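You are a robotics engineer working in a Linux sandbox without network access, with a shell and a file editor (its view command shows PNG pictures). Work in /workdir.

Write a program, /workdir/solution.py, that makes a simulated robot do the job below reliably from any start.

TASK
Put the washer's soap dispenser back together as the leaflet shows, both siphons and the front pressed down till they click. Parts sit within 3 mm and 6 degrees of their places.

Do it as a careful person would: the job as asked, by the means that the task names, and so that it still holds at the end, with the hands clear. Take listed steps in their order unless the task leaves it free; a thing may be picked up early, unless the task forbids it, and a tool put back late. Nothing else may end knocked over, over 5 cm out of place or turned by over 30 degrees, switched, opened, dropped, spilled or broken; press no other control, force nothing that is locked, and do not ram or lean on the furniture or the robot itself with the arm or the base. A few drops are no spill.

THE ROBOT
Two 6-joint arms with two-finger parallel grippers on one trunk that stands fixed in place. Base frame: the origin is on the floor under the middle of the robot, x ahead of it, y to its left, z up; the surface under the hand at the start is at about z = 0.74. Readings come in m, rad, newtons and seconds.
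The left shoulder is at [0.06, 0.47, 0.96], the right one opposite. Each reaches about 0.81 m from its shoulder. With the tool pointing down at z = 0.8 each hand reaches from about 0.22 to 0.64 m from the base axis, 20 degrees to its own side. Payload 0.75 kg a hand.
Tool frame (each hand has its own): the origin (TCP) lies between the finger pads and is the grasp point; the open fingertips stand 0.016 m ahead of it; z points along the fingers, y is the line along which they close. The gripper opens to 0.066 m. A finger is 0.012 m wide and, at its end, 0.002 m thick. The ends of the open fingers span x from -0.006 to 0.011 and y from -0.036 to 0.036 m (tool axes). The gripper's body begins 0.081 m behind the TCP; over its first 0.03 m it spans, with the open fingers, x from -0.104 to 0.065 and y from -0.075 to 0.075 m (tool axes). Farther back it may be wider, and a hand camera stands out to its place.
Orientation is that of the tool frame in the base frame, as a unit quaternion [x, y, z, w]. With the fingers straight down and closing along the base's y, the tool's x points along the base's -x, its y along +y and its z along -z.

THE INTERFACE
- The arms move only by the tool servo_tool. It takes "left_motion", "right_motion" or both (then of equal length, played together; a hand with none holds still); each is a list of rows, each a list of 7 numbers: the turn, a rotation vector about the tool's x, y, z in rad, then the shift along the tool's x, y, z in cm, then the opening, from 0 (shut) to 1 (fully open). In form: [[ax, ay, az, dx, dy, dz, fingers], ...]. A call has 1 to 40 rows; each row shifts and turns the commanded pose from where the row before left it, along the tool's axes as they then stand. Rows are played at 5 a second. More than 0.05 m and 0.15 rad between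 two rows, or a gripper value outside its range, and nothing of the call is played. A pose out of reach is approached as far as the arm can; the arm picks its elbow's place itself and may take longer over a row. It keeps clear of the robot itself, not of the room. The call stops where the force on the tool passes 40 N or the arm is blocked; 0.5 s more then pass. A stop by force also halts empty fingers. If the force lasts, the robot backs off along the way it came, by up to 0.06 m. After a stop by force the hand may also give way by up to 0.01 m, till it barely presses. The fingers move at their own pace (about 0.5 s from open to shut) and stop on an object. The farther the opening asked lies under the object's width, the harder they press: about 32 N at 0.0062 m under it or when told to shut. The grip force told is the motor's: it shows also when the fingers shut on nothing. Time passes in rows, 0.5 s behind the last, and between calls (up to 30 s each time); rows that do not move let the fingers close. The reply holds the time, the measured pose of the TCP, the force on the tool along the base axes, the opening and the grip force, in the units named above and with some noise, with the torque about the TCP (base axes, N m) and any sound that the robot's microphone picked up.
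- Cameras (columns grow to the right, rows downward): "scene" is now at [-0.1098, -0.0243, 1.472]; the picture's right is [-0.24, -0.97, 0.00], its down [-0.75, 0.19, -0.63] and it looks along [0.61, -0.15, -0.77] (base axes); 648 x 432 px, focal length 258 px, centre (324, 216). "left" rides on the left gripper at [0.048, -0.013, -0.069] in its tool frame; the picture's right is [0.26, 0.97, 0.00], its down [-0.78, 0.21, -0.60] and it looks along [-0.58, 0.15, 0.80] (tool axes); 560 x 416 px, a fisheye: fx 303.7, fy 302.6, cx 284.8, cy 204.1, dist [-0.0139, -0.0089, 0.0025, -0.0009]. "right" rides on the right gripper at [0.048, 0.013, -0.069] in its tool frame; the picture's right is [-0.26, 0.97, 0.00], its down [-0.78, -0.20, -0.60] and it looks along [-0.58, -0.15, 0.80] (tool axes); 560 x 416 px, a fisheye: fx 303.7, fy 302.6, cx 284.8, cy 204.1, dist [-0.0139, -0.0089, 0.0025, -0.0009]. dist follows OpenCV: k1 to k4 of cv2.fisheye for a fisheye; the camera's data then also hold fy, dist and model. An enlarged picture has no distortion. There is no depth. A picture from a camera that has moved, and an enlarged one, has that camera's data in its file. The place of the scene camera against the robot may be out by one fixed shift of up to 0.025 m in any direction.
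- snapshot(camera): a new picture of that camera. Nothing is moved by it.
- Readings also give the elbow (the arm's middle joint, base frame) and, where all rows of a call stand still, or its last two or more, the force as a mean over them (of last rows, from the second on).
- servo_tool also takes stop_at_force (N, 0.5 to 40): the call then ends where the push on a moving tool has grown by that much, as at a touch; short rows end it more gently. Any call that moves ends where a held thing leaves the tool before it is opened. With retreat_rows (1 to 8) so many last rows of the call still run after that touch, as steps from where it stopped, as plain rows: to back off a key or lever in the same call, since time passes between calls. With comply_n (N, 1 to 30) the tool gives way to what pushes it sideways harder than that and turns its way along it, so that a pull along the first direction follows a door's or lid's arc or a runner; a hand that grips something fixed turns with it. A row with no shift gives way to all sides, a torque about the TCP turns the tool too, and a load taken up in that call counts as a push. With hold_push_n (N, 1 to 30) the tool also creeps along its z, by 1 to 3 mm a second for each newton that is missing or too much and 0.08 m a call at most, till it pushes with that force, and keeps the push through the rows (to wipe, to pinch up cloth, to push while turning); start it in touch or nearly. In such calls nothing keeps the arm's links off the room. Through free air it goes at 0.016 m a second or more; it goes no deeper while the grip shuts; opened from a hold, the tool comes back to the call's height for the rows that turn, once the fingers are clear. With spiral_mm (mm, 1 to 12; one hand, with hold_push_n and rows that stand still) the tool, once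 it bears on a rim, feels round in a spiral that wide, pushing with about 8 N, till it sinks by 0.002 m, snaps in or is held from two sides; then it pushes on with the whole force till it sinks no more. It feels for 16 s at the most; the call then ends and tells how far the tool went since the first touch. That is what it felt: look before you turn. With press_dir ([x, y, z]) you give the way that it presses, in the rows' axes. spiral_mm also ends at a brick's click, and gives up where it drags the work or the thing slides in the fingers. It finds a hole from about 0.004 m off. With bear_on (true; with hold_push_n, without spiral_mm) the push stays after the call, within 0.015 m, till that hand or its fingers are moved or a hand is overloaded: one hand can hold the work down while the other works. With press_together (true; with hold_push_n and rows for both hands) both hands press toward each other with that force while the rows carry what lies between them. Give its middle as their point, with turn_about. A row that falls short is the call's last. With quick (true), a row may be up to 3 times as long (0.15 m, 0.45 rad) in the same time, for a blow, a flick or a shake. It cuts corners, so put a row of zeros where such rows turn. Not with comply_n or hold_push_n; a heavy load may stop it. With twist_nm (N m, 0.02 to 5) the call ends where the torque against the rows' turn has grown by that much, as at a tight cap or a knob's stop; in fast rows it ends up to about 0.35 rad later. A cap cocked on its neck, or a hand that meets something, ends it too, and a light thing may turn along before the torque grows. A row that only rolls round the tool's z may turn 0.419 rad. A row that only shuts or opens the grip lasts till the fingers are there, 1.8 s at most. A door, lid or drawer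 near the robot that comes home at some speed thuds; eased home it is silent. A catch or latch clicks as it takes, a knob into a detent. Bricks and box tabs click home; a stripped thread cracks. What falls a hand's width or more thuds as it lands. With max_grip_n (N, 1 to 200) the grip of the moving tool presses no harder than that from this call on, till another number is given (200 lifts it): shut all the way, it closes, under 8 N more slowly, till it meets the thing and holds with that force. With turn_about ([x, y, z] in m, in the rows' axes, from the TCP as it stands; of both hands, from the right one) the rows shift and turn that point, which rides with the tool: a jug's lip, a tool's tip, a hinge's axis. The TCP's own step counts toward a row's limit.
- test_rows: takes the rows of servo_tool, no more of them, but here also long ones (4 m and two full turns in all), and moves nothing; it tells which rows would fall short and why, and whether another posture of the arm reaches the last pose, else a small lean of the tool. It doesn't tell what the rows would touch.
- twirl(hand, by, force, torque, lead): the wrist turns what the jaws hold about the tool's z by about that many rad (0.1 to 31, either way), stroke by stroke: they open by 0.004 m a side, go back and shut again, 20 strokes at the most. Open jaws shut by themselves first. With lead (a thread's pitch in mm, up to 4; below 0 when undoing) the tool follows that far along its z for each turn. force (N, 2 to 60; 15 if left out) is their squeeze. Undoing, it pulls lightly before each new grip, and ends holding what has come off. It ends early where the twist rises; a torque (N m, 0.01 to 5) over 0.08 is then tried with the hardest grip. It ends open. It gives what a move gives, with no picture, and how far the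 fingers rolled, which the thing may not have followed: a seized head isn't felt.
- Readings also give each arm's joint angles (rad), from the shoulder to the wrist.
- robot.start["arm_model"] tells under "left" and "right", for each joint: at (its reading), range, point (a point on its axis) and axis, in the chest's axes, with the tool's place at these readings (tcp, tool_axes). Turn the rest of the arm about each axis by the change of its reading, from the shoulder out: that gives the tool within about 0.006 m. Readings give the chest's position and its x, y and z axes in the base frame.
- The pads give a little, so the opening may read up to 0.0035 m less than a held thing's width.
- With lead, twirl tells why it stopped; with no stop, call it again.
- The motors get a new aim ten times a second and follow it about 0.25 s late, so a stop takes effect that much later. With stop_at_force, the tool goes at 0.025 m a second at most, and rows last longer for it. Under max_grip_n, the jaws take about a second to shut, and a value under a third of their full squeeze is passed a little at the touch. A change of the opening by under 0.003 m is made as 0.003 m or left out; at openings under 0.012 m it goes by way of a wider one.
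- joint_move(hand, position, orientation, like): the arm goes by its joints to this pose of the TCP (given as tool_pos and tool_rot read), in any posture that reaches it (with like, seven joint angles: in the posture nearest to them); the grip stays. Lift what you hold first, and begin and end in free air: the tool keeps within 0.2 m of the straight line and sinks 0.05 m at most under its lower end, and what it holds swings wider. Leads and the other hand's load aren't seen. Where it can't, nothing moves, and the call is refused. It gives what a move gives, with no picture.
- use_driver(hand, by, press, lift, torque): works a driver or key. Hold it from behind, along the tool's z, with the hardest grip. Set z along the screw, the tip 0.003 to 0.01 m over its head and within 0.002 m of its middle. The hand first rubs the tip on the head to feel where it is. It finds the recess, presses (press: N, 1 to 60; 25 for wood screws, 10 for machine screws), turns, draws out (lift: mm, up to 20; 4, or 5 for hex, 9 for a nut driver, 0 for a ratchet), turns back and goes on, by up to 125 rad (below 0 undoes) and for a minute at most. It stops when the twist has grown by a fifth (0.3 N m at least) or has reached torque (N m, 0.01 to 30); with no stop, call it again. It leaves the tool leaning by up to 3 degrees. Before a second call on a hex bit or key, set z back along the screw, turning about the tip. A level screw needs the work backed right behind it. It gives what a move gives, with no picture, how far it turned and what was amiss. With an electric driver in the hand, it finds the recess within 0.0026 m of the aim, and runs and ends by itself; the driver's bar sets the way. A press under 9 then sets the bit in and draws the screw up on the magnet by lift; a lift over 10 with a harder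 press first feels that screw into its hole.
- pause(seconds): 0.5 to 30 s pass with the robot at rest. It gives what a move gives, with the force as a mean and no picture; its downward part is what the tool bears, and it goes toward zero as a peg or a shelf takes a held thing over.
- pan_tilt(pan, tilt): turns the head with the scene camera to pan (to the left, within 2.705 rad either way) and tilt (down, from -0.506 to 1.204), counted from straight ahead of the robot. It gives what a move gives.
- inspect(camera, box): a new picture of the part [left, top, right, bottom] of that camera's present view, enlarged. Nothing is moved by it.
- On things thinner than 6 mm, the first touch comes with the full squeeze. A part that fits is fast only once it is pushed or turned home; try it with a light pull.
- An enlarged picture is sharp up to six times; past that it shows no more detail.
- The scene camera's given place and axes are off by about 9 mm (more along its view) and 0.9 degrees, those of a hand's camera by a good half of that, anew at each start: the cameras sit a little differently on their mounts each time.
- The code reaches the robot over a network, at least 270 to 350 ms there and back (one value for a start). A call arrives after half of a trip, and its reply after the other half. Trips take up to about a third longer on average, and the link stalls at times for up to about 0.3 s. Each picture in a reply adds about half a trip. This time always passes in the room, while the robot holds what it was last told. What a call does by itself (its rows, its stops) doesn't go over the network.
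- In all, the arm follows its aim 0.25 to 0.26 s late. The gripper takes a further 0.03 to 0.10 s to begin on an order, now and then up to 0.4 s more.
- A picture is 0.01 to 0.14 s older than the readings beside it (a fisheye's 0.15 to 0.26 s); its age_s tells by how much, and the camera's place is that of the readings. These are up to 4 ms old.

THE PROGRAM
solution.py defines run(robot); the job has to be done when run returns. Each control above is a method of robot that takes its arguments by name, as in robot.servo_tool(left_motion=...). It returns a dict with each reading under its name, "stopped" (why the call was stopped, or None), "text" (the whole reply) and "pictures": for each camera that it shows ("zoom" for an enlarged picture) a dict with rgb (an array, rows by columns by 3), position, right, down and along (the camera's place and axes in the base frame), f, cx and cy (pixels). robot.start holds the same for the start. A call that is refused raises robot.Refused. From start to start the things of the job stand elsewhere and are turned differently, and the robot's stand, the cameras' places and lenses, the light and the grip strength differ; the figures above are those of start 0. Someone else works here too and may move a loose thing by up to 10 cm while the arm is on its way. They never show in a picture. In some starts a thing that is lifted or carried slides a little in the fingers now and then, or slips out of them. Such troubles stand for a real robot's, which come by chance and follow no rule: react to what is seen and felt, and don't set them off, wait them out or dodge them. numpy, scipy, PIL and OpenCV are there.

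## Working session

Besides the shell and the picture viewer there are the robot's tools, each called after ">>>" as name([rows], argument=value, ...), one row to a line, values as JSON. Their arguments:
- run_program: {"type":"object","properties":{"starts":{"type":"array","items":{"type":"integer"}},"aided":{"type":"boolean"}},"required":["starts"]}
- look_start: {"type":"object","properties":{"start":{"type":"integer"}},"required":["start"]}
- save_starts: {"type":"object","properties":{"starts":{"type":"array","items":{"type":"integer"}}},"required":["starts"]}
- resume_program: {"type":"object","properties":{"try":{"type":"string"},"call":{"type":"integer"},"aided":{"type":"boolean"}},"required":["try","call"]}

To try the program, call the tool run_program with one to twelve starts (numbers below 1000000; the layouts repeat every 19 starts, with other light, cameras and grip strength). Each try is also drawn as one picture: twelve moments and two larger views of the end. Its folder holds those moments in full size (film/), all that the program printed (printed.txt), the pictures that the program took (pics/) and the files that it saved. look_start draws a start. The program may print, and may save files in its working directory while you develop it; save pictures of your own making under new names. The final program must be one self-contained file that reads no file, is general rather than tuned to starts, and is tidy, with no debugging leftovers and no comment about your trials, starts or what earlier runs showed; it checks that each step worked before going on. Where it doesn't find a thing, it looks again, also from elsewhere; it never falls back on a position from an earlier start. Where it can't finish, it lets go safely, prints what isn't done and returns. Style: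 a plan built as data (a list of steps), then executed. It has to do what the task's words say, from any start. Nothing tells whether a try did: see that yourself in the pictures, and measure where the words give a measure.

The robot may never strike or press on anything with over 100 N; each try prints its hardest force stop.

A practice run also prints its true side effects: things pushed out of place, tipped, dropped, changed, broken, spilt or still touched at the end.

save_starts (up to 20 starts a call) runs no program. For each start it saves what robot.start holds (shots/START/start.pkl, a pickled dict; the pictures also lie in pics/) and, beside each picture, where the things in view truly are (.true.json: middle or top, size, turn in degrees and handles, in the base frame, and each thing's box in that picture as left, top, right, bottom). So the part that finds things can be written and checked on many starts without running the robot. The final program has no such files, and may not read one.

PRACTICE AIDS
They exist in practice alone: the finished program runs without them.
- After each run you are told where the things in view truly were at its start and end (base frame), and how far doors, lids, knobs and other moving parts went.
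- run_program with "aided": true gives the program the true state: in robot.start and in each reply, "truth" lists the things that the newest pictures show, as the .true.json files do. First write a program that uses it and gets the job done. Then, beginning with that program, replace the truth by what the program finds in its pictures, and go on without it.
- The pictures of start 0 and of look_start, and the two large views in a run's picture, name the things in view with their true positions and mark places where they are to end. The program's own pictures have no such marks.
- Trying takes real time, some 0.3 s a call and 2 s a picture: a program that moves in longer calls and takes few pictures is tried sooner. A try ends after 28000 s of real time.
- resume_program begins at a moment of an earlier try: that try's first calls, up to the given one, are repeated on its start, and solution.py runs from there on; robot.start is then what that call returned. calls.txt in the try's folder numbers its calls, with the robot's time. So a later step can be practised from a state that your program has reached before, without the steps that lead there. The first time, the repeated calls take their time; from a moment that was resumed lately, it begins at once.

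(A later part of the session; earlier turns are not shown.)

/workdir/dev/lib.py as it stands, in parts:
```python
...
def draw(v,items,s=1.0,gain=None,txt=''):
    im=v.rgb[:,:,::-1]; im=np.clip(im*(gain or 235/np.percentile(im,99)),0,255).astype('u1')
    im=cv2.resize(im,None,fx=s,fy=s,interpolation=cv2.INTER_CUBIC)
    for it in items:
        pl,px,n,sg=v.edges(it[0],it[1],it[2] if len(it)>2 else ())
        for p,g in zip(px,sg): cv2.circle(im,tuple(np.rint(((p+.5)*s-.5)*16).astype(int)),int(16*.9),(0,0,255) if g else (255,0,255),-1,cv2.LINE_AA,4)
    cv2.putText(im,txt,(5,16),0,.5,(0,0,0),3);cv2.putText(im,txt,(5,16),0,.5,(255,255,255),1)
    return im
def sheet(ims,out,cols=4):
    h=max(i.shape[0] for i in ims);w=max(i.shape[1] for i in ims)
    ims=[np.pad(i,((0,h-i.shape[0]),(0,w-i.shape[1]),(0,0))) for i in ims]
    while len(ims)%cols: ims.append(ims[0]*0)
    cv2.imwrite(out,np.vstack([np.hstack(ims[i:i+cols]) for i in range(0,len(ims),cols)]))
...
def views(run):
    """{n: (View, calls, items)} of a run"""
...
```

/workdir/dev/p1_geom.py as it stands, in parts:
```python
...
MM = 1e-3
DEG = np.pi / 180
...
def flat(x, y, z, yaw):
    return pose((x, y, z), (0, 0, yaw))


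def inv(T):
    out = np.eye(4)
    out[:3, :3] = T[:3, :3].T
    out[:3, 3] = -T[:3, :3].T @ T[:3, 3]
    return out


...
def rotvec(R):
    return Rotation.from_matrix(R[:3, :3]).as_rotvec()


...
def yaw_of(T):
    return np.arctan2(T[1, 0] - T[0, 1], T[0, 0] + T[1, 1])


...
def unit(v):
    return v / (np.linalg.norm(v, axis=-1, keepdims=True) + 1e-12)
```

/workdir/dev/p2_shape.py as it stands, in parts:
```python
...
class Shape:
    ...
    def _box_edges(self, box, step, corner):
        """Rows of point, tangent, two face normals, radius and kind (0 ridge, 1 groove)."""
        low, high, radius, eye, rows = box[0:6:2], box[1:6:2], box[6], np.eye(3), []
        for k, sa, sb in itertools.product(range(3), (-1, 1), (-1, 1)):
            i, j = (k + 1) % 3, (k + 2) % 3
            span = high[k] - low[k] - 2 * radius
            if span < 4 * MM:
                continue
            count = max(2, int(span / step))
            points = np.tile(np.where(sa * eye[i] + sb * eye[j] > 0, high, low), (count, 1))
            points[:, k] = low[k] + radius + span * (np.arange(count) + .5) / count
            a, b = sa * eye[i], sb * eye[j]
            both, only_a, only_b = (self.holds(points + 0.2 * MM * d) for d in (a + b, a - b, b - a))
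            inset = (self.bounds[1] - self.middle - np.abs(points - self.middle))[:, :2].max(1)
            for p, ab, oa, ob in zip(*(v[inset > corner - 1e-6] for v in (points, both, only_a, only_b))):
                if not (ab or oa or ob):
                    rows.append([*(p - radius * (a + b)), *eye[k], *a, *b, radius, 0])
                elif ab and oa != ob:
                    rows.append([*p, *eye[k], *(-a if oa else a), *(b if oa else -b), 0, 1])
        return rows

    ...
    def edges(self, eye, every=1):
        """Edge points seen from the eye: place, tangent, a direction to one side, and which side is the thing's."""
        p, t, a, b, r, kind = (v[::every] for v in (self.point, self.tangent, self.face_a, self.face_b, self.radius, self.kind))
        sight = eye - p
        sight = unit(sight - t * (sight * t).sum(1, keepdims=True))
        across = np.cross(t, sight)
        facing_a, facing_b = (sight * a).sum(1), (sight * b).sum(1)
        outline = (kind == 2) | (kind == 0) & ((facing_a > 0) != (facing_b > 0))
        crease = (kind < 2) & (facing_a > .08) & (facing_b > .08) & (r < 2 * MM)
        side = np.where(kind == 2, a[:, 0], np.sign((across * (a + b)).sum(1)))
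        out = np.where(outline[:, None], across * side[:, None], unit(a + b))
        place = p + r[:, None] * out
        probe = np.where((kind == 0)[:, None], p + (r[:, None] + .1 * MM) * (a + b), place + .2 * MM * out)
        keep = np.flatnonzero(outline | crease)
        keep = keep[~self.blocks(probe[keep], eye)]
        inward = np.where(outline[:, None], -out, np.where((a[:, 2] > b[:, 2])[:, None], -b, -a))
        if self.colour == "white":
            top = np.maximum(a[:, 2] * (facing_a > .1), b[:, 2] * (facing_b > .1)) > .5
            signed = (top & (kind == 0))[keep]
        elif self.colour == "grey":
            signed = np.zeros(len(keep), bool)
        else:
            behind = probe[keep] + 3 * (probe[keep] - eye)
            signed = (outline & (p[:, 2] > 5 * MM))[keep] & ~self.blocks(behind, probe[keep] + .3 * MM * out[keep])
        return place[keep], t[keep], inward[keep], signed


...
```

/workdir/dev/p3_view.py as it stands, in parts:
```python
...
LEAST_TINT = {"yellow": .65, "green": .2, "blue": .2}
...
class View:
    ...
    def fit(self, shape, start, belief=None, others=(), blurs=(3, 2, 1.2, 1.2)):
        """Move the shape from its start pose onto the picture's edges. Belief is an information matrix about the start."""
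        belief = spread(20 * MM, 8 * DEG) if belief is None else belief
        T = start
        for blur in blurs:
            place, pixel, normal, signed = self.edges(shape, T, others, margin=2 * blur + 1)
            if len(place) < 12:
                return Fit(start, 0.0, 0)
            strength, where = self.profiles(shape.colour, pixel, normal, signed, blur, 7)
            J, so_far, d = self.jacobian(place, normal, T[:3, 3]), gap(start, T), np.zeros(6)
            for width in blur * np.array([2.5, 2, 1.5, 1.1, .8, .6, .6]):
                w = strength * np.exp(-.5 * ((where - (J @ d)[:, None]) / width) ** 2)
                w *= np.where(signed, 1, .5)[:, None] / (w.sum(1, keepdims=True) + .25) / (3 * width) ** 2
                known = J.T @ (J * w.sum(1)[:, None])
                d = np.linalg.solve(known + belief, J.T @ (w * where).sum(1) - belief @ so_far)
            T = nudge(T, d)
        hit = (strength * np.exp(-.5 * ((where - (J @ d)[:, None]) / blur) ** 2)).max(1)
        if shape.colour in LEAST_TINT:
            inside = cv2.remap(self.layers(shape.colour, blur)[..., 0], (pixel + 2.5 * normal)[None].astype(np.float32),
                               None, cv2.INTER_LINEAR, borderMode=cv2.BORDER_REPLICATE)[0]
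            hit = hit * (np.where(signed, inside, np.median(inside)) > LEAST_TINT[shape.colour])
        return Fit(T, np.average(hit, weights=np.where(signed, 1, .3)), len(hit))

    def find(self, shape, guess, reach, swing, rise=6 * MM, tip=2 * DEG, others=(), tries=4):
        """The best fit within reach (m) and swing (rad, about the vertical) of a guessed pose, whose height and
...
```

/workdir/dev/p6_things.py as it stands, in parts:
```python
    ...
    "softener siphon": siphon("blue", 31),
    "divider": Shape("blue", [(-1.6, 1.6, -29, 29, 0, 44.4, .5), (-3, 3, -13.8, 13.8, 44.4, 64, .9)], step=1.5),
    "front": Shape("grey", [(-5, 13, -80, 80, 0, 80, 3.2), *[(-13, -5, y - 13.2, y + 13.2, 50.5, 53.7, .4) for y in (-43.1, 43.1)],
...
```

```bash
cd /workdir/dev; cat p7_job.py; cat dbg.py mk.py lib.py sh.py
```

```text
class Part:
    """How a part is held and where it belongs. Lengths in mm, angles in degrees."""

    def __init__(self, seat, tab, thick, tips, lean, entry, within, clicks=False, turns=(0, 180)):
        self.seat = pose(np.array(seat) * MM)       # in the tray's frame
        self.tab = flat(tab[0] * MM, 0, 0, tab[1] * DEG)  # its x runs along the tab, its y across
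        self.thick, self.tips = thick * MM, tips * MM     # the tab's thickness, and the height of the fingertips on it
        self.lean = lean * DEG                      # the best lean of the hand
        self.entry = entry * MM                     # the height over its seat at which it first meets the tray
        self.within = within * MM                   # how exactly it has to meet it
        self.clicks, self.turns = clicks, np.array(turns) * DEG


PARTS = {
    "insert": Part((-76.75, 31, 4.2), (0, 90), 6, 45, -20, 45.8, .9),
    "bleach siphon": Part((5, 31, 7), (0, 0), 6, 40, -15, 29.3, .6, clicks=True),
    "softener siphon": Part((78, 31, 7), (0, 0), 6, 40, -15, 29.3, .6, clicks=True),
    "divider": Part((-20, -27.5, 4.2), (0, 90), 6, 47, -25, 45.8, .5),
    "front": Part((130.5, 0, .3), (4, 90), 18, 62, -10, 22.1, .4, clicks=True, turns=(0,)),
}


# ---------------------------------------------------------------- the job

TABLE = 0.74
CLEAR = TABLE + .108                # a height that is clear of everything on the table
PARK = {"left": flat(.42, .33, 1.02, 0) @ DOWN, "right": flat(.42, -.38, 1.02, 0) @ DOWN}


def pinch(height, yaw=0.0, lean=0.0):
    """The tool's pose with its pads round the z axis and its fingertips down to that height."""
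    tips = (-7 * MM * np.sin(lean), 0, height + 4.8 * MM * abs(np.sin(lean)))
    return flat(0, 0, 0, yaw) @ pose(tips) @ DOWN @ pose(turn=(0, lean, 0)) @ pose(-TIPS)


def box_round(middle, reach):
    """The corners of a flat box on the table."""
    return np.array([(middle[0] + x, middle[1] + y, TABLE + z) for x in (-reach[0], reach[0]) for y in (-reach[1], reach[1]) for z in (0, .06)])


class Job:
    """What is known of the table, and the steps of the plan."""

    def __init__(self, robot):
        self.left, self.right, self.head = Arm(robot, "left"), Arm(robot, "right"), Head(robot)
        self.where = {}     # the pose of each thing, as last seen
        self.seated = []    # the parts that are in the tray
        self.held = None    # the pose of the part in the right hand, in the tool's frame

    # ---- looking

    def others(self, name):
        """The things that may hide the named one."""
        return [(SHAPES[other], T) for other, T in self.where.items() if other not in (name, "board")]

    def found_tray(self, T):
        self.where["tray"] = T
        self.where.update({name: T @ PARTS[name].seat for name in self.seated})

    def get_ready(self):
        for arm in (self.left, self.right):
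            arm.move(PARK[arm.side])
            arm.find_fingers()

    def survey(self):
        """Find everything with the scene camera."""
        view = self.head.look(box_round((.41, .12), (.19, .24)))
        tray = view.find(SHAPES["tray"], flat(.42, .14, TABLE, 0), .13, np.pi, rise=.03, tip=DEG, tries=6)
        if tray.quality < .55:
            raise Trouble("the tray is not in sight")
        self.head.shift[2] += TABLE - tray.T[2, 3]
        self.found_tray(flat(*tray.T[:2, 3], TABLE, yaw_of(tray.T)))
        view = self.head.look(box_round((.4, -.27), (.18, .29)))
        self.where["board"] = view.find(SHAPES["board"], flat(.4, -.27, TABLE, -np.pi / 2), .12, .4, tip=DEG).T
        for name, part in PARTS.items():
            guesses = [flat(.4, -.13 if name == "insert" else -.3, TABLE + 6 * MM, yaw) for yaw in (np.pi / 2, -np.pi / 2)[:3 - len(part.turns)]]
            fit = max((view.find(SHAPES[name], guess, .2, np.pi / 2, rise=4 * MM, tip=(4 if name == "insert" else 1) * DEG, tries=6)
                       for guess in guesses), key=lambda fit: fit.merit)
            if fit.quality < .5:
                raise Trouble("the %s is not in sight" % name)
            self.where[name] = fit.T
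            view.cover(apply(inv(view.camera) @ fit.T, SHAPES[name].corners), 2)

    def see(self, arm, name, reach):
        """Find a thing with a hand's camera, within reach of where it was last seen."""
        shape, guess = SHAPES[name], self.where[name]
        view = arm.look(None if name == "tray" else apply(guess, [c + d * reach for c in shape.corners for d in (-1, 1)]))
        fit = view.find(shape, guess, reach, min(8 * DEG, 4 * reach), rise=min(reach / 2, 12 * MM), tip=4 * DEG, others=self.others(name))
        if fit.quality < .25:
            raise Trouble("the %s is not where it was" % name)
        return fit.T

    # ---- moving

    def rise(self, arm):
        """Straight up, until the fingers and what they hold are clear of everything."""
        goal = self.over(arm, arm.tool)
        if goal[2, 3] > arm.tool[2, 3] + 5 * MM:
            arm.move(goal, .06)

    def over(self, arm, T):
        lowest = apply(T, TIPS) if self.held is None or arm is self.left else (T @ self.held)[:3, 3]
        return lifted(T, max(0, CLEAR - lowest[2]))

    def take(self, arm, name, hold, depth, thick):
        """Come down on a thing until the tool has the pose hold in its frame, and shut the fingers on it."""
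        arm.grip(thick + 18 * MM)
        for _ in range(4):
            goal = lifted(self.where[name] @ hold, depth + 4 * MM)
            arm.settle(goal, .8 * MM, PADS)
            self.where[name] = self.see(arm, name, 10 * MM)
            if np.linalg.norm(gap(arm.tool, self.where[name] @ hold)[:2]) < 1.5 * MM:
                break
        arm.shift(gap(arm.tool, self.where[name] @ hold)[:3] * [0, 0, 1])
        self.where[name] = self.see(arm, name, 5 * MM)
        held = inv(arm.tool) @ self.where[name]
        arm.grip(0)
        if not thick - 4 * MM < arm.width < thick + 2 * MM:
            raise Trouble("the %s hand has missed the %s" % (arm.side, name))
        return held

    # ---- the tray

    def bring_tray(self):
        """The left hand takes the tray by its middle wall and sets it beside the board, front end first."""
        arm, tray = self.left, self.where["tray"]
        edge = max(apply(T, SHAPES[name].corners)[:, 1].max() for name, T in self.where.items() if name not in ["tray"] + self.seated)
        spin, goal = (.35, edge + .16), flat(.365, max(.02, edge + .08), TABLE, np.pi)
        tips = (43.5 if self.seated else 32) * MM
        holds = [pose((8 * MM, 3.5 * MM, 0)) @ pinch(tips, yaw) for yaw in (0, np.pi)]
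        stops = [tray, flat(*spin, TABLE, yaw_of(tray)), flat(*spin, TABLE, np.pi), goal]
        hold = max(holds, key=lambda hold: min(.5, *(arm.room(T @ hold) for T in stops)) - .05 * abs(wrap(yaw_of(goal @ hold @ DOWN) + .8)))
        arm.move(self.over(arm, tray @ hold))
        seen = arm.level(self.see(arm, "tray", 45 * MM), yaw_of(tray))
        shift = (seen - tray)[:3, 3] * [1, 1, 0]
        self.head.shift += shift
        self.where = {name: nudge(T, shift) for name, T in self.where.items()}
        self.found_tray(seen)
        hold = inv(self.take(arm, "tray", hold, 50 * MM - tips, 3 * MM))
        height = self.where["tray"][2, 3] - TABLE
        for T in [self.where["tray"]] + [nudge(T, shift * [0, 1, 0] + [0, 0, height]) for T in stops[1:]]:
            arm.move(lifted(T @ hold, 8 * MM), .1)
        arm.settle(T @ hold, 3 * MM)
        arm.grip(21 * MM)
        self.found_tray(arm.tool @ inv(hold))
        self.rise(arm)
        arm.move(PARK["left"])

    # ---- a part

    def choose(self, name):
        """The grip on a part, and the way round in its seat, that leave the right arm most room."""
        arm, part, options = self.right, PARTS[name], []
        for yaw, lean, turn in itertools.product((0, np.pi), np.arange(-35, 11, 5) * DEG, part.turns):
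            hold = part.tab @ pinch(part.tips, yaw, lean)
            here, there = self.where[name] @ hold, self.where["tray"] @ part.seat @ flat(0, 0, 0, turn) @ hold
            room = min(arm.room(lifted(T, dz)) for T in (here, there) for dz in (0, CLEAR - TABLE))
            options.append((min(room, .5) - .4 * abs(lean - part.lean), room, hold, turn))
        _, room, hold, turn = max(options, key=lambda option: option[0])
        if room < 0:
            raise Trouble("the %s is out of reach" % name)
        return hold, part.seat @ flat(0, 0, 0, turn)

    def pinched(self, name, held):
        """The pose in the hand with the tab flat between the pads."""
        tab = held @ PARTS[name].tab
        across = tab[:3, 1] * np.sign(tab[1, 1])
        held = pose(PADS, np.cross(across, [0, 1, 0])) @ pose(-PADS) @ held
        return nudge(held, np.array([0, -(held @ PARTS[name].tab)[1, 3], 0]))

    def see_both(self, name, reach):
        """Look at the held part and the tray in one picture."""
        arm, shape, part = self.right, SHAPES[name], PARTS[name]
        view = arm.look()
        start = inv(arm.eye) @ self.pinched(name, self.held)
        lever = np.eye(6)
        lever[:3, 3:] = np.cross(apply(inv(arm.eye), PADS) - start[:3, 3], np.eye(3))
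        axes = np.kron(np.eye(2), arm.eye[:3, :3]) @ lever
        belief = axes.T @ np.diag(np.array([3 * MM, .7 * MM, 3 * MM, .7 * DEG, 5 * DEG, .7 * DEG]) ** -2.) @ axes
        fit = view.fit(shape, start, belief, [(SHAPES["tray"], inv(view.camera) @ self.where["tray"])])
        if fit.quality < .25:
            raise Trouble("the %s is not seen in the hand" % name)
        self.held = arm.eye @ fit.T
        self.where[name] = arm.tool @ self.held
        fit = view.find(SHAPES["tray"], self.where["tray"], reach, min(8 * DEG, 4 * reach), rise=min(reach / 2, 12 * MM), tip=(3 if reach > 10 * MM else .4) * DEG,
                        others=self.others("tray"))
        if fit.quality < .25:
            raise Trouble("the tray is not where it was")
        self.found_tray(arm.level(fit.T) if reach > 10 * MM else fit.T)

    def put_in(self, name):
        arm, part, shape = self.right, PARTS[name], SHAPES[name]
        hold, seat = self.choose(name)
        arm.grip(part.thick + 18 * MM)
        arm.move(self.over(arm, self.where[name] @ hold))
        self.where[name] = self.see(arm, name, 35 * MM)
        self.held = self.pinched(name, self.take(arm, name, hold, shape.bounds[1, 2] - part.tips, part.thick))
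        self.rise(arm)
        arm.move(self.over(arm, self.where["tray"] @ pose((0, 50 * MM, 0)) @ seat @ inv(self.held)))
        self.see_both(name, 30 * MM)
        arm.move(self.over(arm, self.where["tray"] @ seat @ inv(self.held)))
        for height in (20 * MM, 3 * MM, 3 * MM, 3 * MM, 3 * MM):
            goal = lambda: self.where["tray"] @ pose((0, 0, part.entry + height)) @ seat
            arm.settle(goal() @ inv(self.held), part.within * (.6 if height < 5 * MM else 3), self.held[:3, 3])
            self.see_both(name, 6 * MM)
            miss = gap(arm.tool @ self.held, goal())
            if height < 5 * MM and np.hypot(*miss[:2]) < part.within and np.linalg.norm(miss[3:]) < DEG:
                break
        left = part.entry + height - miss[2]
        short = arm.shift([0, 0, -height - 9 * MM])
        self.see_both(name, 6 * MM)
        short = arm.shift([0, 0, height + 9 * MM - left])
        self.see_both(name, 6 * MM)
        clicks, q = arm.clicks, arm.q
        for newtons in np.arange(4, 42, 3) if part.clicks else [3]:
            arm.press(newtons, q)
            if arm.clicks > clicks:
                arm.press(newtons + 2, q)
                break
        arm.press(0, arm.q)
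        self.see_both(name, 6 * MM)
        arm.grip(part.thick + 14 * MM)
        self.held = None
        self.seated.append(name)
        self.rise(arm)
        self.found_tray(arm.level(self.see(arm, "tray", 10 * MM)))
        self.see(arm, name, 10 * MM)

    def finish(self):
        self.right.move(PARK["right"])


PLAN = [
    ("get_ready",),
    ("survey",),
    ("bring_tray",),
    ("put_in", "insert"),
    ("put_in", "bleach siphon"),
    ("put_in", "softener siphon"),
    ("put_in", "divider"),
    ("put_in", "front"),
    ("finish",),
]


def run(robot):
    job = Job(robot)
    for step, *things in PLAN:
        try:
            getattr(job, step)(*things)
        except Trouble as trouble:
            print("Not done:", step, *things, "-", trouble)
            return


# ================================================================ development hooks
import pickle as _pk, time as _time, traceback as _tb
np.set_printoptions(precision=1, suppress=True, linewidth=200)
_LOG = open("log.txt", "w"); _S = dict(n=0, depth=0, t=0, view=None, items=[], job=None, tag="")
_NAME = {id(s): n for n, s in SHAPES.items()}
def _log(*a): print("%3d %5.0f" % (_S["n"], _S["t"]), "  " * _S["depth"] + " ".join(str(x) for x in a), file=_LOG, flush=True)
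def _f(d): return "%s mm %s deg" % (d[:3] * 1e3, d[3:] / DEG)
def _p(T): return "(%.1f %.1f %.1f) yaw %.1f tilt %.1f" % (*(T[:3, 3] * 1e3), yaw_of(T) / DEG, tilt_of(T) / DEG)
def _flush():
    v = _S["view"]
    if v is None: return
    im = v.rgb[:, :, ::-1]; im = np.ascontiguousarray(np.clip(im * 235 / np.percentile(im, 99), 0, 255).astype("u1"))
    txt = ["%d %s" % (v._n, v._tag)]
    for shape, T, others, q in _S["items"]:
        _, px, _, sg = v.edges(shape, T, others)
        for p in px: cv2.circle(im, tuple(np.rint(p * 16).astype(int)), 13, (0, 0, 255) if _NAME.get(id(shape)) == "tray" else (255, 0, 255), -1, cv2.LINE_AA, 4)
        txt.append("%s %.2f" % (_NAME.get(id(shape), "")[:6], q))
    for c, w in (((0, 0, 0), 3), ((255, 255, 255), 1)): cv2.putText(im, " ".join(txt), (5, 18), 0, .55, c, w)
    cv2.imwrite("v%03d.jpg" % v._n, im, [cv2.IMWRITE_JPEG_QUALITY, 85])
    with open("views.pkl", "ab") as f: _pk.dump((cv2.imencode(".png", v.rgb.astype("u1"))[1], v.f, v.centre, v._n, v._tag, v.camera, np.packbits(v.hidden), v._calls, [(_NAME.get(id(s)), T, [(_NAME[id(a)], b) for a, b in o], q) for s, T, o, q in _S["items"]]), f)
    _S["view"] = None
_vi = View.__init__
def _init(self, p):
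    _flush(); _vi(self, p); self._n, self._tag, self._calls, self._in = _S["n"], _S["tag"], [], 0; _S["view"], _S["items"] = self, []
View.__init__ = _init
_find, _fit = View.find, View.fit
def _findw(self, shape, guess, *a, **k):
    self._in += 1; t = _time.process_time(); F = _find(self, shape, guess, *a, **k); self._in -= 1
    back = inv(self.camera); self._calls.append((_NAME[id(shape)], guess, a, {**k, "others": [(_NAME[id(s)], T) for s, T in k.get("others", ())]}))
    if self is _S["view"]: _S["items"].append((shape, back @ F.T, [(s, back @ T) for s, T in k.get("others", ())], F.quality))
    _log("find", _NAME[id(shape)], "q%.2f n%d" % (F.quality, F.count), _p(F.T), "d", _f(gap(guess, F.T)), "%.1fs" % (_time.process_time() - t)); return F
def _fitw(self, shape, start, belief=None, others=(), **k):
    F = _fit(self, shape, start, belief, others, **k)
    if not self._in and id(shape) in _NAME:
        _S["items"].append((shape, F.T, others, F.quality)); _log("fit", _NAME[id(shape)], "q%.2f n%d" % (F.quality, F.count), "d", _f(gap(start, F.T)))
    return F
View.find = _findw
View.fit = lambda self, shape, start, belief=None, others=(), blurs=(3, 2, 1.2, 1.2): _fitw(self, shape, start, belief, others, blurs=blurs)
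def _wrap(cls, name, after):
    f = getattr(cls, name)
    def g(self, *a, **k):
        n = _S["n"]; r = f(self, *a, **k); _log(name, after(self, a, k, r, _S["n"] - n)); return r
    setattr(cls, name, g)
_wrap(Arm, "move", lambda s, a, k, r, n: "%s bend %.2f miss %s" % (_p(a[0] @ DOWN), s.q[2], _f(gap(a[0], s.tool))))
_wrap(Arm, "settle", lambda s, a, k, r, n: "x%d bend %.2f miss %s" % (n, s.q[2], _f(gap(a[0], s.tool))))
_wrap(Arm, "shift", lambda s, a, k, r, n: "%s short %s F %s" % (np.array(a[0]) * 1e3, r * 1e3, s.force))
_wrap(Arm, "press", lambda s, a, k, r, n: "%.0f N: %s F %s clicks %d w %.1f" % (a[0], _p(s.tool @ DOWN), s.force, s.clicks, s.width * 1e3))
_wrap(Arm, "grip", lambda s, a, k, r, n: "%.1f -> %.1f" % (a[0] * 1e3, s.width * 1e3))
_wrap(Arm, "find_fingers", lambda s, a, k, r, n: "%s %s" % (r, s.eye[:3, 3] * 1e3))
_wrap(Arm, "level", lambda s, a, k, r, n: "bias %s" % (s.bias[3:] / DEG))
def _rel(job, name):
    T = inv(job.where["tray"] @ PARTS[name].seat) @ job.right.tool @ job.held
    if T[0, 0] < 0: T = T @ flat(0, 0, 0, np.pi)
    return "off seat " + _f(gap(np.eye(4), T)) + " pads " + _f(gap(np.eye(4), inv(job.held) @ pose(PADS)))[:20]
_wrap(Job, "see_both", lambda s, a, k, r, n: _rel(s, a[0]))
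_wrap(Job, "choose", lambda s, a, k, r, n: "hold %s" % _p(r[0] @ DOWN))
def _step(name):
    f = getattr(Job, name)
    def g(self, *a, **k):
        _S["job"] = self; _S["tag"] = " ".join([name, *[x for x in a if isinstance(x, str)]]); _log("==", _S["tag"])
        with open("state%03d.pkl" % _S["n"], "wb") as o: _pk.dump((name, a, _state(self)), o)
        _S["depth"] += 1
        try: return f(self, *a, **k)
        except Trouble as e: _log("!! TROUBLE", e); raise
        finally: _S["depth"] -= 1
    setattr(Job, name, g)
def _state(job):
    plain = lambda o: {k: v for k, v in vars(o).items() if k not in ("robot", "chain")}
    return {k: plain(v) if isinstance(v, (Arm, Head)) else v for k, v in vars(job).items()}
for _n in {s[0] for s in PLAN}: _step(_n)
class _Robot:
    def __init__(self, r): self._r, self.start, self.Refused = r, r.start, r.Refused
    def __getattr__(self, name):
        def call(**k):
            r = getattr(self._r, name)(**k); _S["n"] += 1; _S["t"] = r.get("time", _S["t"])
            extra = [l for l in r["text"].splitlines() if not l.startswith(("time", "left_", "right_", "chest", "head", "left joints", "right joints"))]
            if name == "servo_tool" and extra: _log("   >", " | ".join(extra)[:260])
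            return r
        return call
_run = run
def run(robot):
    try:
        if _RESUME:
            import base64, zlib
            start, n, (name, a, state) = _pk.loads(zlib.decompress(base64.b64decode(_RESUME)))
            r = _Robot(robot); r.start = start; _S["n"] = n
            for side in ("left", "right", "scene"): start["pictures"][side]["rgb"] = np.zeros(start["pictures"][side]["rgb"], "u1")
            def init(job, robot):
                job.left, job.right, job.head = Arm(r, "left"), Arm(r, "right"), object.__new__(Head); job.head.robot = r
                for k, v in state.items():
                    if k in ("left", "right", "head"): vars(getattr(job, k)).update(v)
                    else: setattr(job, k, v)
            Job.__init__ = init
            del PLAN[:PLAN.index((name, *a))]
            _run(r)
        else: _run(_Robot(robot))
    except Exception: _log(_tb.format_exc()); print(_tb.format_exc()[-600:])
    finally: _flush()
"""mk.py [final | RUN CALL]: builds solution.py"""
import sys,glob,pickle,base64,zlib,os,re
D=os.path.dirname(os.path.abspath(__file__))
src=''.join(open(f).read() for f in sorted(glob.glob(D+'/p[0-9]_*.py')))
a=sys.argv[1:]
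if a[:1]!=['final']:
    res=''
    if a:
        s=int(re.search(r'start(\d+)',a[0]).group(1)); st=pickle.load(open(f'{D}/../shots/{s}/start.pkl','rb'))
        for p in st['pictures'].values(): p['rgb']=p['rgb'].shape
        res=base64.b64encode(zlib.compress(pickle.dumps((st,int(a[1]),pickle.load(open(f'{D}/../runs/{a[0]}/state{int(a[1]):03d}.pkl','rb')))))).decode()
    src+=open(D+'/dbg.py').read()+'_RESUME = %r\n'%res
compile(src,'s','exec'); open(D+'/../solution.py','w').write(src)
import os,pickle
D=os.path.dirname(os.path.abspath(__file__))
for _f in ('p1_geom','p2_shape','p3_view','p4_chain','p5_arm','p6_things','p7_job'): exec(compile(open(f'{D}/{_f}.py').read(),_f,'exec'))
def draw(v,items,s=1.0,gain=None,txt=''):
    im=v.rgb[:,:,::-1]; im=np.clip(im*(gain or 235/np.percentile(im,99)),0,255).astype('u1')
    im=cv2.resize(im,None,fx=s,fy=s,interpolation=cv2.INTER_CUBIC)
    for it in items:
        pl,px,n,sg=v.edges(it[0],it[1],it[2] if len(it)>2 else ())
        for p,g in zip(px,sg): cv2.circle(im,tuple(np.rint(((p+.5)*s-.5)*16).astype(int)),int(16*.9),(0,0,255) if g else (255,0,255),-1,cv2.LINE_AA,4)
    cv2.putText(im,txt,(5,16),0,.5,(0,0,0),3);cv2.putText(im,txt,(5,16),0,.5,(255,255,255),1)
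    return im
def sheet(ims,out,cols=4):
    h=max(i.shape[0] for i in ims);w=max(i.shape[1] for i in ims)
    ims=[np.pad(i,((0,h-i.shape[0]),(0,w-i.shape[1]),(0,0))) for i in ims]
    while len(ims)%cols: ims.append(ims[0]*0)
    cv2.imwrite(out,np.vstack([np.hstack(ims[i:i+cols]) for i in range(0,len(ims),cols)]))
np.set_printoptions(precision=2,suppress=True,linewidth=170)
def fmt(d): return f'{d[:3]*1e3} mm {d[3:]/DEG} deg'
def rd(r,h): return pose(r[h+'_tool_pos'],Rotation.from_quat(r[h+'_tool_rot']).as_rotvec())
def unfish(c,f=450,n=560):
    u,v=np.meshgrid(np.arange(n),np.arange(n)); x=(u+.5-n/2)/f; y=(v+.5-n/2)/f; r=np.hypot(x,y); t=np.arctan(r); k=c['dist']; td=t*(1+k[0]*t**2+k[1]*t**4+k[2]*t**6+k[3]*t**8)
    im=cv2.remap(c['rgb'],(c['cx']-.5+c['f']*td*x/r).astype('f4'),(c['cy']-.5+c['fy']*td*y/r).astype('f4'),cv2.INTER_CUBIC)
    return {**c,'rgb':im,'f':f,'cx':n/2,'cy':n/2}
import json,glob
def views(run):
    """{n: (View, calls, items)} of a run"""
    run=glob.glob('/workdir/runs/'+run+'*')[0]; rec=[]
    with open(run+'/views.pkl','rb') as f:
        while True:
            try: rec.append(pickle.load(f))
            except EOFError: break
    out={}
    for png,f,c,n,tag,cam,hid,calls,items in rec:
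        v=View(dict(rgb=cv2.imdecode(png,1),f=f,cx=c[0]+.5,cy=c[1]+.5,right=cam[:3,0],down=cam[:3,1],along=cam[:3,2],position=cam[:3,3])); v.tag=tag
        v.hidden=np.unpackbits(hid)[:v.hidden.size].reshape(v.hidden.shape).copy()
        out[n]=v,[(SHAPES[s],g,a,{**k,'others':[(SHAPES[o],T) for o,T in k['others']]}) for s,g,a,k in calls],[(SHAPES.get(s),T,[(SHAPES[o],U) for o,U in oo],q) for s,T,oo,q in items]
    return out
"""sh.py RUN [from to] [cols] [size]: sheet of the overlays"""
import sys,glob,cv2,numpy as np
a=sys.argv; run=glob.glob('/workdir/runs/'+a[1]+'*')[0]; fs=sorted(glob.glob(run+'/v*.jpg'))
if len(a)>2:
    if ',' in a[2]: fs=[f for f in fs if int(f[-7:-4]) in map(int,a[2].strip(',').split(','))]
    else: lo,hi=map(int,a[2].split('-')); fs=[f for f in fs if lo<=int(f[-7:-4])<=hi]
cols=int(a[3]) if len(a)>3 else 4; n=int(a[4]) if len(a)>4 else 420
ims=[]
for f in fs:
    im=cv2.imread(f); s=n/max(im.shape[:2]); im=cv2.resize(im,None,fx=s,fy=s,interpolation=cv2.INTER_AREA if s<1 else cv2.INTER_CUBIC); ims.append(np.pad(im,((0,n-im.shape[0]),(0,n-im.shape[1]),(0,0))))
while len(ims)%cols: ims.append(ims[0]*0)
cv2.imwrite('/tmp/a.jpg',np.vstack([np.hstack(ims[i:i+cols]) for i in range(0,len(ims),cols)]))
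```

```bash
cd /workdir; cat runs/021_start0/log.txt | cut -c1-190 | tail -60; ls runs/021_start0; cd dev; python3 sh.py 021 147,149,153 3 640
```

```text
108   255   grip 24.0 -> 23.8
110   261   settle x2 bend 1.90 miss [ 0.3 -0.  -0.2] mm [-0.  0.  0.] deg
111   261   find softener siphon q0.75 n222 (442.7 -260.3 743.3) yaw -168.5 tilt 1.2 d [-0.2  0.5  1.1] mm [0.5 0.6 0.2] deg 0.1s
112   265   shift [  0.    0.  -18.4] short [1.  0.7 0.3] F [0.9 0.1 2.3]
113   265   find softener siphon q0.71 n204 (443.1 -260.4 743.2) yaw -168.6 tilt 1.2 d [ 0.4 -0.1 -0. ] mm [-0.1 -0.1 -0. ] deg 0.1s
114   268   grip 0.0 -> 4.7
115   272   move (443.6 -260.3 905.6) yaw 11.4 tilt 14.2 bend 1.83 miss [-1.5 -0.4 -2.7] mm [-0.  -0.  -0.2] deg
116   276   move (290.1 -76.7 905.6) yaw 0.7 tilt 15.3 bend 1.63 miss [ 2.7 -4.3 -3.2] mm [-0.8 -0.8 -0.1] deg
117   276   fit softener siphon q0.75 n126 d [-0.2  0.5  0.3] mm [ 0.1 -0.2  0. ] deg
117   276   find tray q0.85 n458 (367.5 8.1 738.1) yaw -179.3 tilt 0.4 d [-0.2  2.9  1.1] mm [ 0.2 -0.3  0.1] deg 0.4s
117   276   level bias [3.  1.5 0. ]
117   276   see_both off seat [ -4.5  57.8 100.6] mm [ 1.1  0.4 -0.3] deg pads [ 2.1 -0.2 47.8] mm 
118   280   move (288.0 -24.3 905.4) yaw 0.8 tilt 15.4 bend 1.39 miss [ 2.4 -4.7 -4.1] mm [-0.9 -1.  -0.5] deg
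120   286   settle x2 bend 1.44 miss [-0.9  0.4 -0.2] mm [-0.1  0.1  0.4] deg
121   286   fit softener siphon q0.76 n126 d [-0.5 -0.4  0.1] mm [ 0.5 -0.3 -0.1] deg
121   286   find tray q0.80 n206 (369.2 8.0 737.9) yaw -179.2 tilt 0.1 d [2.5 0.6 0.5] mm [-0.  -0.1  0.1] deg 0.2s
121   286   see_both off seat [ 3.5  0.6 48.1] mm [ 0.2 -0.7  0.2] deg pads [ 2.3 -0.3 48.2] mm 
122   290   settle x1 bend 1.46 miss [ 0.2 -0.3 -0.9] mm [ 0. -0. -0.] deg
123   290   fit softener siphon q0.73 n126 d [-0.3  0.1  0. ] mm [-0.2 -0.2  0.1] deg
123   290   find tray q0.83 n178 (369.2 8.1 737.9) yaw -179.2 tilt 0.2 d [-0.  0. -0.] mm [ 0.  -0.1  0. ] deg 0.3s
123   290   see_both off seat [-0.1  0.4 31.4] mm [-0.   0.1 -0.1] deg pads [ 2.2 -0.3 48.2] mm 
124   293   shift [  0.   0. -12.] short [0.  0.2 0. ] F [-0.2 -1.   2.8]
125   293   fit softener siphon q0.70 n126 d [-0.3  0.1 -0.2] mm [ 0.1 -0.3  0.1] deg
125   293   find tray q0.72 n179 (369.1 8.1 737.9) yaw -179.0 tilt 0.2 d [-0.1  0.1 -0. ] mm [-0.1  0.   0.2] deg 0.3s
125   293   see_both off seat [ 0.   0.5 19.6] mm [-0.1 -0.  -0.3] deg pads [ 2.1 -0.2 48. ] mm 
126   297   shift [  0.    0.  -19.4] short [ 0.1 -0.4 -0.2] F [0.3 0.8 2.8]
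127   297   fit softener siphon q0.52 n122 d [0.  1.8 0.6] mm [-1.8  0.1  0.2] deg
127   297   find tray q0.63 n194 (368.8 8.6 737.9) yaw -178.9 tilt 0.2 d [-0.3  0.5  0. ] mm [-0.2  0.1  0.1] deg 0.2s
127   297   see_both off seat [-1.7  0.2  1.2] mm [-0.3  1.9 -0.3] deg pads [ 2.1 -0.3 47.1] mm 
128   300   press 4 N: (290.3 -23.9 802.4) yaw 0.5 tilt 15.6 F [-0.5 -1.2  7.5] clicks 1 w 4.7
129   301   press 7 N: (290.2 -24.5 802.4) yaw 0.2 tilt 15.4 F [ 2.3  1.8 10.7] clicks 1 w 4.7
130   303   press 10 N: (290.4 -25.0 802.0) yaw -0.5 tilt 14.8 F [ 0.5 -0.6 12.8] clicks 1 w 4.7
131   305   press 13 N: (290.5 -25.5 801.6) yaw -1.1 tilt 14.3 F [ 2.  -1.8 16. ] clicks 1 w 4.7
132   306      > heard: snap
132   306   press 16 N: (290.6 -25.5 801.2) yaw -1.5 tilt 14.0 F [ 3.5 -0.4 18.3] clicks 2 w 4.7
133   308   press 18 N: (290.3 -25.2 800.9) yaw -1.9 tilt 13.6 F [ 5.3  3.9 20.8] clicks 2 w 5.1
134   312   press 0 N: (288.9 -25.5 800.8) yaw -1.7 tilt 13.3 F [ 0.3  2.6 -2. ] clicks 2 w 5.1
135   312   fit softener siphon q0.46 n116 d [-0.9 -0.9  0.1] mm [ 1.1 -0.3 -0.7] deg
135   312   find tray q0.67 n189 (366.5 6.5 737.6) yaw -179.2 tilt 0.2 d [-2.3 -2.2 -0.3] mm [ 0.1  0.  -0.3] deg 0.2s
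135   312   see_both off seat [ 0.5 -0.3 -1.5] mm [-0.9 -2.2 -2.1] deg pads [ 2.5 -0.4 47.9] mm 
136   314   grip 20.0 -> 19.9
137   318   move (290.2 -25.7 864.4) yaw -1.7 tilt 13.6 bend 1.42 miss [-0.8  0.5 -0.7] mm [-0.1  0.3 -0.2] deg
138   318   find tray q0.71 n505 (367.3 6.1 737.3) yaw -179.5 tilt 0.0 d [ 0.7 -0.4 -0.3] mm [ 0.2 -0.  -0.4] deg 0.3s
138   318   level bias [ 3.   1.6 -0. ]
139   318   find softener siphon q0.83 n229 (290.5 -26.0 743.3) yaw 178.0 tilt 1.2 d [ 1.  -0.5 -0.9] mm [-0.9 -0.8 -2.5] deg 0.1s
139   318 == put_in divider
139   318   choose hold (0.0 0.6 65.0) yaw -90.0 tilt 25.0
140   321   grip 24.0 -> 23.8
141   327   move (426.0 -347.5 864.0) yaw 6.2 tilt 25.1 bend 2.24 miss [0.9 4.3 2.5] mm [ 0.9 -0.  -0.2] deg
142   327   find divider q0.58 n174 (429.9 -350.8 742.2) yaw 100.6 tilt 1.2 d [ 3.1 -2.5 -2.3] mm [-0.4  0.7  4.6] deg 0.2s
143   329   grip 24.0 -> 23.8
146   338   settle x3 bend 2.26 miss [0.8 0.2 0.2] mm [-0.1 -0.   0.1] deg
147   338   find divider q0.53 n193 (430.9 -349.8 742.6) yaw 101.0 tilt 0.9 d [1.  0.9 0.4] mm [ 0.2 -0.5  0.4] deg 0.2s
148   342   shift [ -0.    0.  -20.6] short [-0.5 -0.6 -1.3] F [ 0.9 -0.5  3.2]
149   342   find divider q0.52 n233 (430.5 -349.9 743.3) yaw 100.8 tilt 1.5 d [-0.4 -0.   0.7] mm [ 0.   1.2 -0.2] deg 0.1s
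150   344   grip 0.0 -> 4.7
151   349   move (431.3 -347.6 913.6) yaw 11.3 tilt 24.7 bend 2.17 miss [-0.9 -0.4 -0.2] mm [-0.2 -0.1  0. ] deg
152   355   move (387.4 -17.4 913.6) yaw 90.5 tilt 25.7 bend 1.31 miss [ 1.  -4.3 -5.5] mm [-1.7 -0.  -0.3] deg
153   355   fit divider q0.24 n140 d [-1.3 -2.6  0.3] mm [ 1.8 -1.  -0.8] deg
153   355   !! TROUBLE the divider is not seen in the hand
calls.txt
film
film.png
log.txt
pics
printed.txt
solution.py
state025.pkl
state058.pkl
state104.pkl
state139.pkl
v029.jpg
v034.jpg
v036.jpg
v040.jpg
v044.jpg
v047.jpg
v049.jpg
v051.jpg
v054.jpg
v057.jpg
v058.jpg
v061.jpg
v066.jpg
v068.jpg
v072.jpg
v076.jpg
v080.jpg
v088.jpg
v090.jpg
v092.jpg
v100.jpg
v103.jpg
v104.jpg
v107.jpg
v111.jpg
v113.jpg
v117.jpg
v121.jpg
v123.jpg
v125.jpg
v127.jpg
v135.jpg
v138.jpg
v139.jpg
v142.jpg
v147.jpg
v149.jpg
v153.jpg
views.pkl
```

View /tmp/a.jpg

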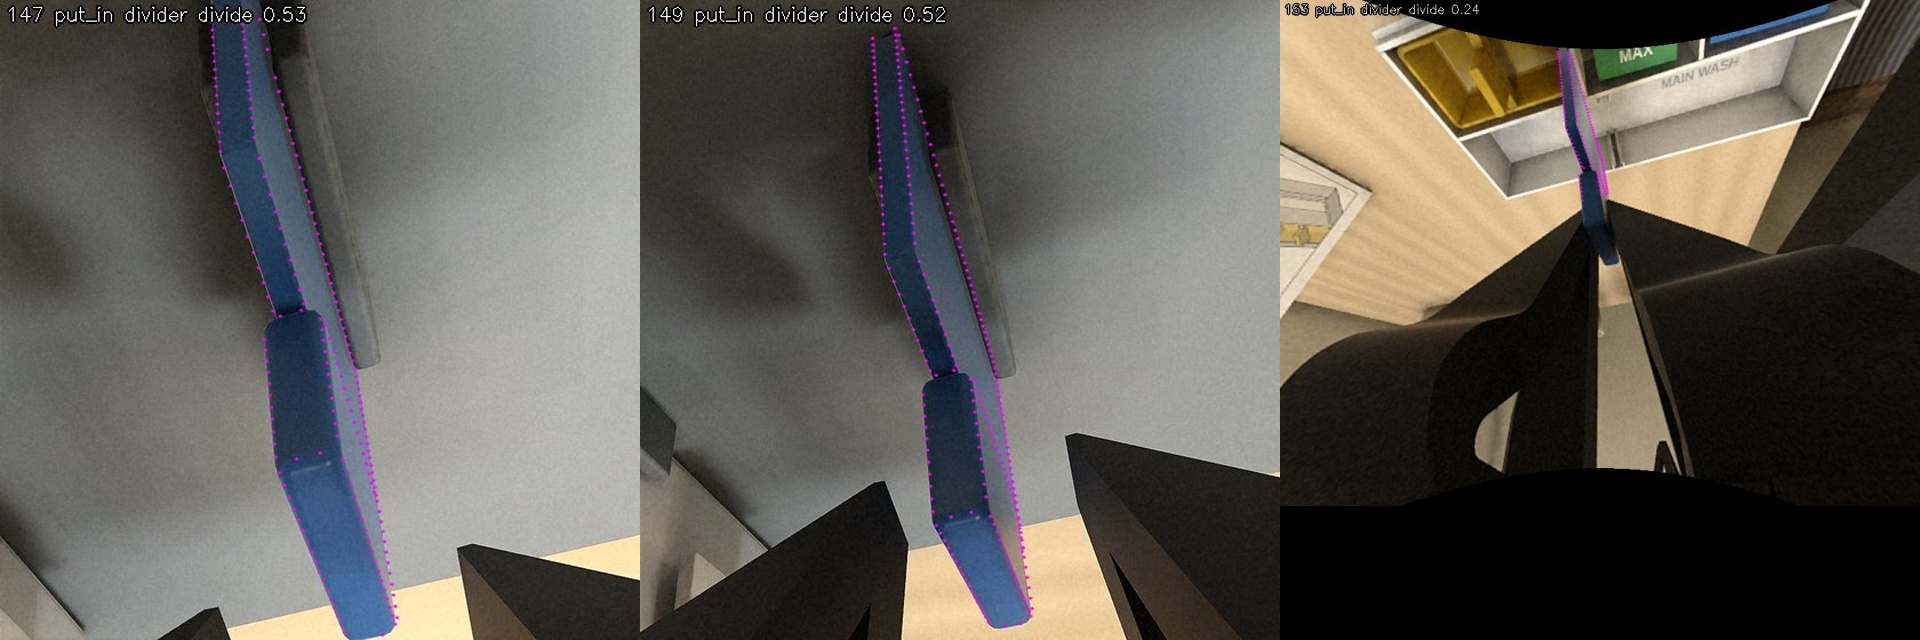

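```bash
cd /workdir/dev; python3 - <<'E'
import re
s=open('p2_shape.py').read()
s=s.replace("if span < 4 * MM:","if span < 2 * MM:")
s=s.replace("""        sight = eye - p
        sight = unit(sight - t * (sight * t).sum(1, keepdims=True))
""","""        sight = unit(eye - p)
        glossy = (kind == 0) & (np.maximum((sight * a).sum(1), (sight * b).sum(1)) < .2)
        sight = unit(sight - t * (sight * t).sum(1, keepdims=True))
""")
s=s.replace("signed = (outline & (p[:, 2] > 5 * MM))[keep]","signed = (outline & ~glossy & (p[:, 2] > 5 * MM))[keep]")
open('p2_shape.py','w').write(s)
s=open('p3_view.py').read()
s=s.replace("""            hit = hit * (np.where(signed, inside, np.median(inside)) > LEAST_TINT[shape.colour])""","""            hit = hit * (np.where(signed, inside, np.percentile(inside, 70)) > LEAST_TINT[shape.colour])""")
open('p3_view.py','w').write(s)
E
cat > t15.py <<'E'
from lib import *
V=views('021')
ims=[]
for n in (142,147,149):
    v,calls,items=V[n]
    sh,g,a,k=calls[0]
    F=v.find(sh,g,*a,**k); print(n,F.quality,F.count,F.T[:3,3]*1e3,yaw_of(F.T)/DEG,rotvec(F.T@flat(0,0,0,-yaw_of(F.T)))/DEG)
    ims.append(draw(v,[(sh,inv(v.camera)@F.T)],900/v.size[0]))
sheet(ims[1:],'/tmp/a.jpg',2)
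E
python3 t15.py
```

```text
142 0.755503267288275 176 [ 430.09 -350.74  742.25] 100.59295066313393 [-1.11  0.29  0.  ]
147 0.7034160579518979 195 [ 430.83 -349.86  742.65] 100.98590275282393 [-0.94 -0.01 -0.  ]
149 0.7136779069292285 236 [ 430.51 -349.88  743.31] 100.81445979750501 [-0.89  1.17  0.  ]
```

View /tmp/a.jpg

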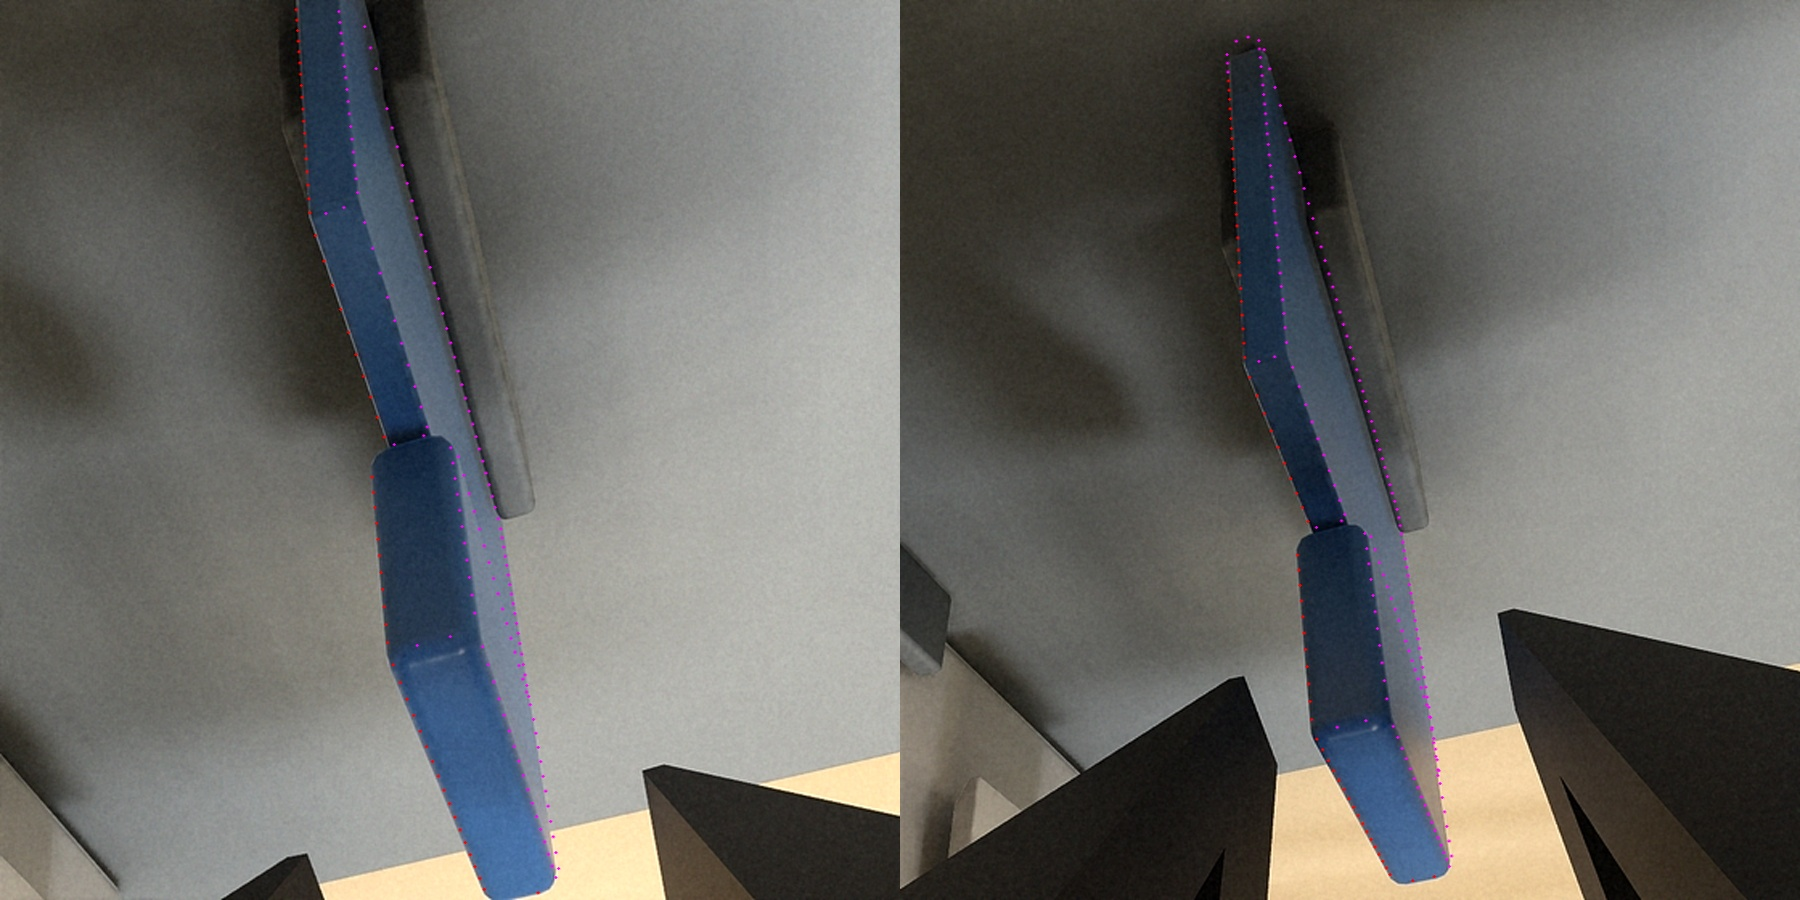

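```bash
cd /workdir/dev; python3 - <<'E'
s=open('p6_things.py').read()
s=s.replace("""[(-1.6, 1.6, -29, 29, 0, 44.4, .5), (-3""","""[(-1.6, 1.6, -26, 26, 0, 3, 0), (-1.6, 1.6, -29, 29, 3, 44.4, .5), (-3""")
open('p6_things.py','w').write(s)
s=open('p7_job.py').read()
s=s.replace("6, 47, -25, 45.8","6, 47, -15, 45.8")
open('p7_job.py','w').write(s)
E
python3 mk.py 021_start0 139
```

```text
(no output)
```

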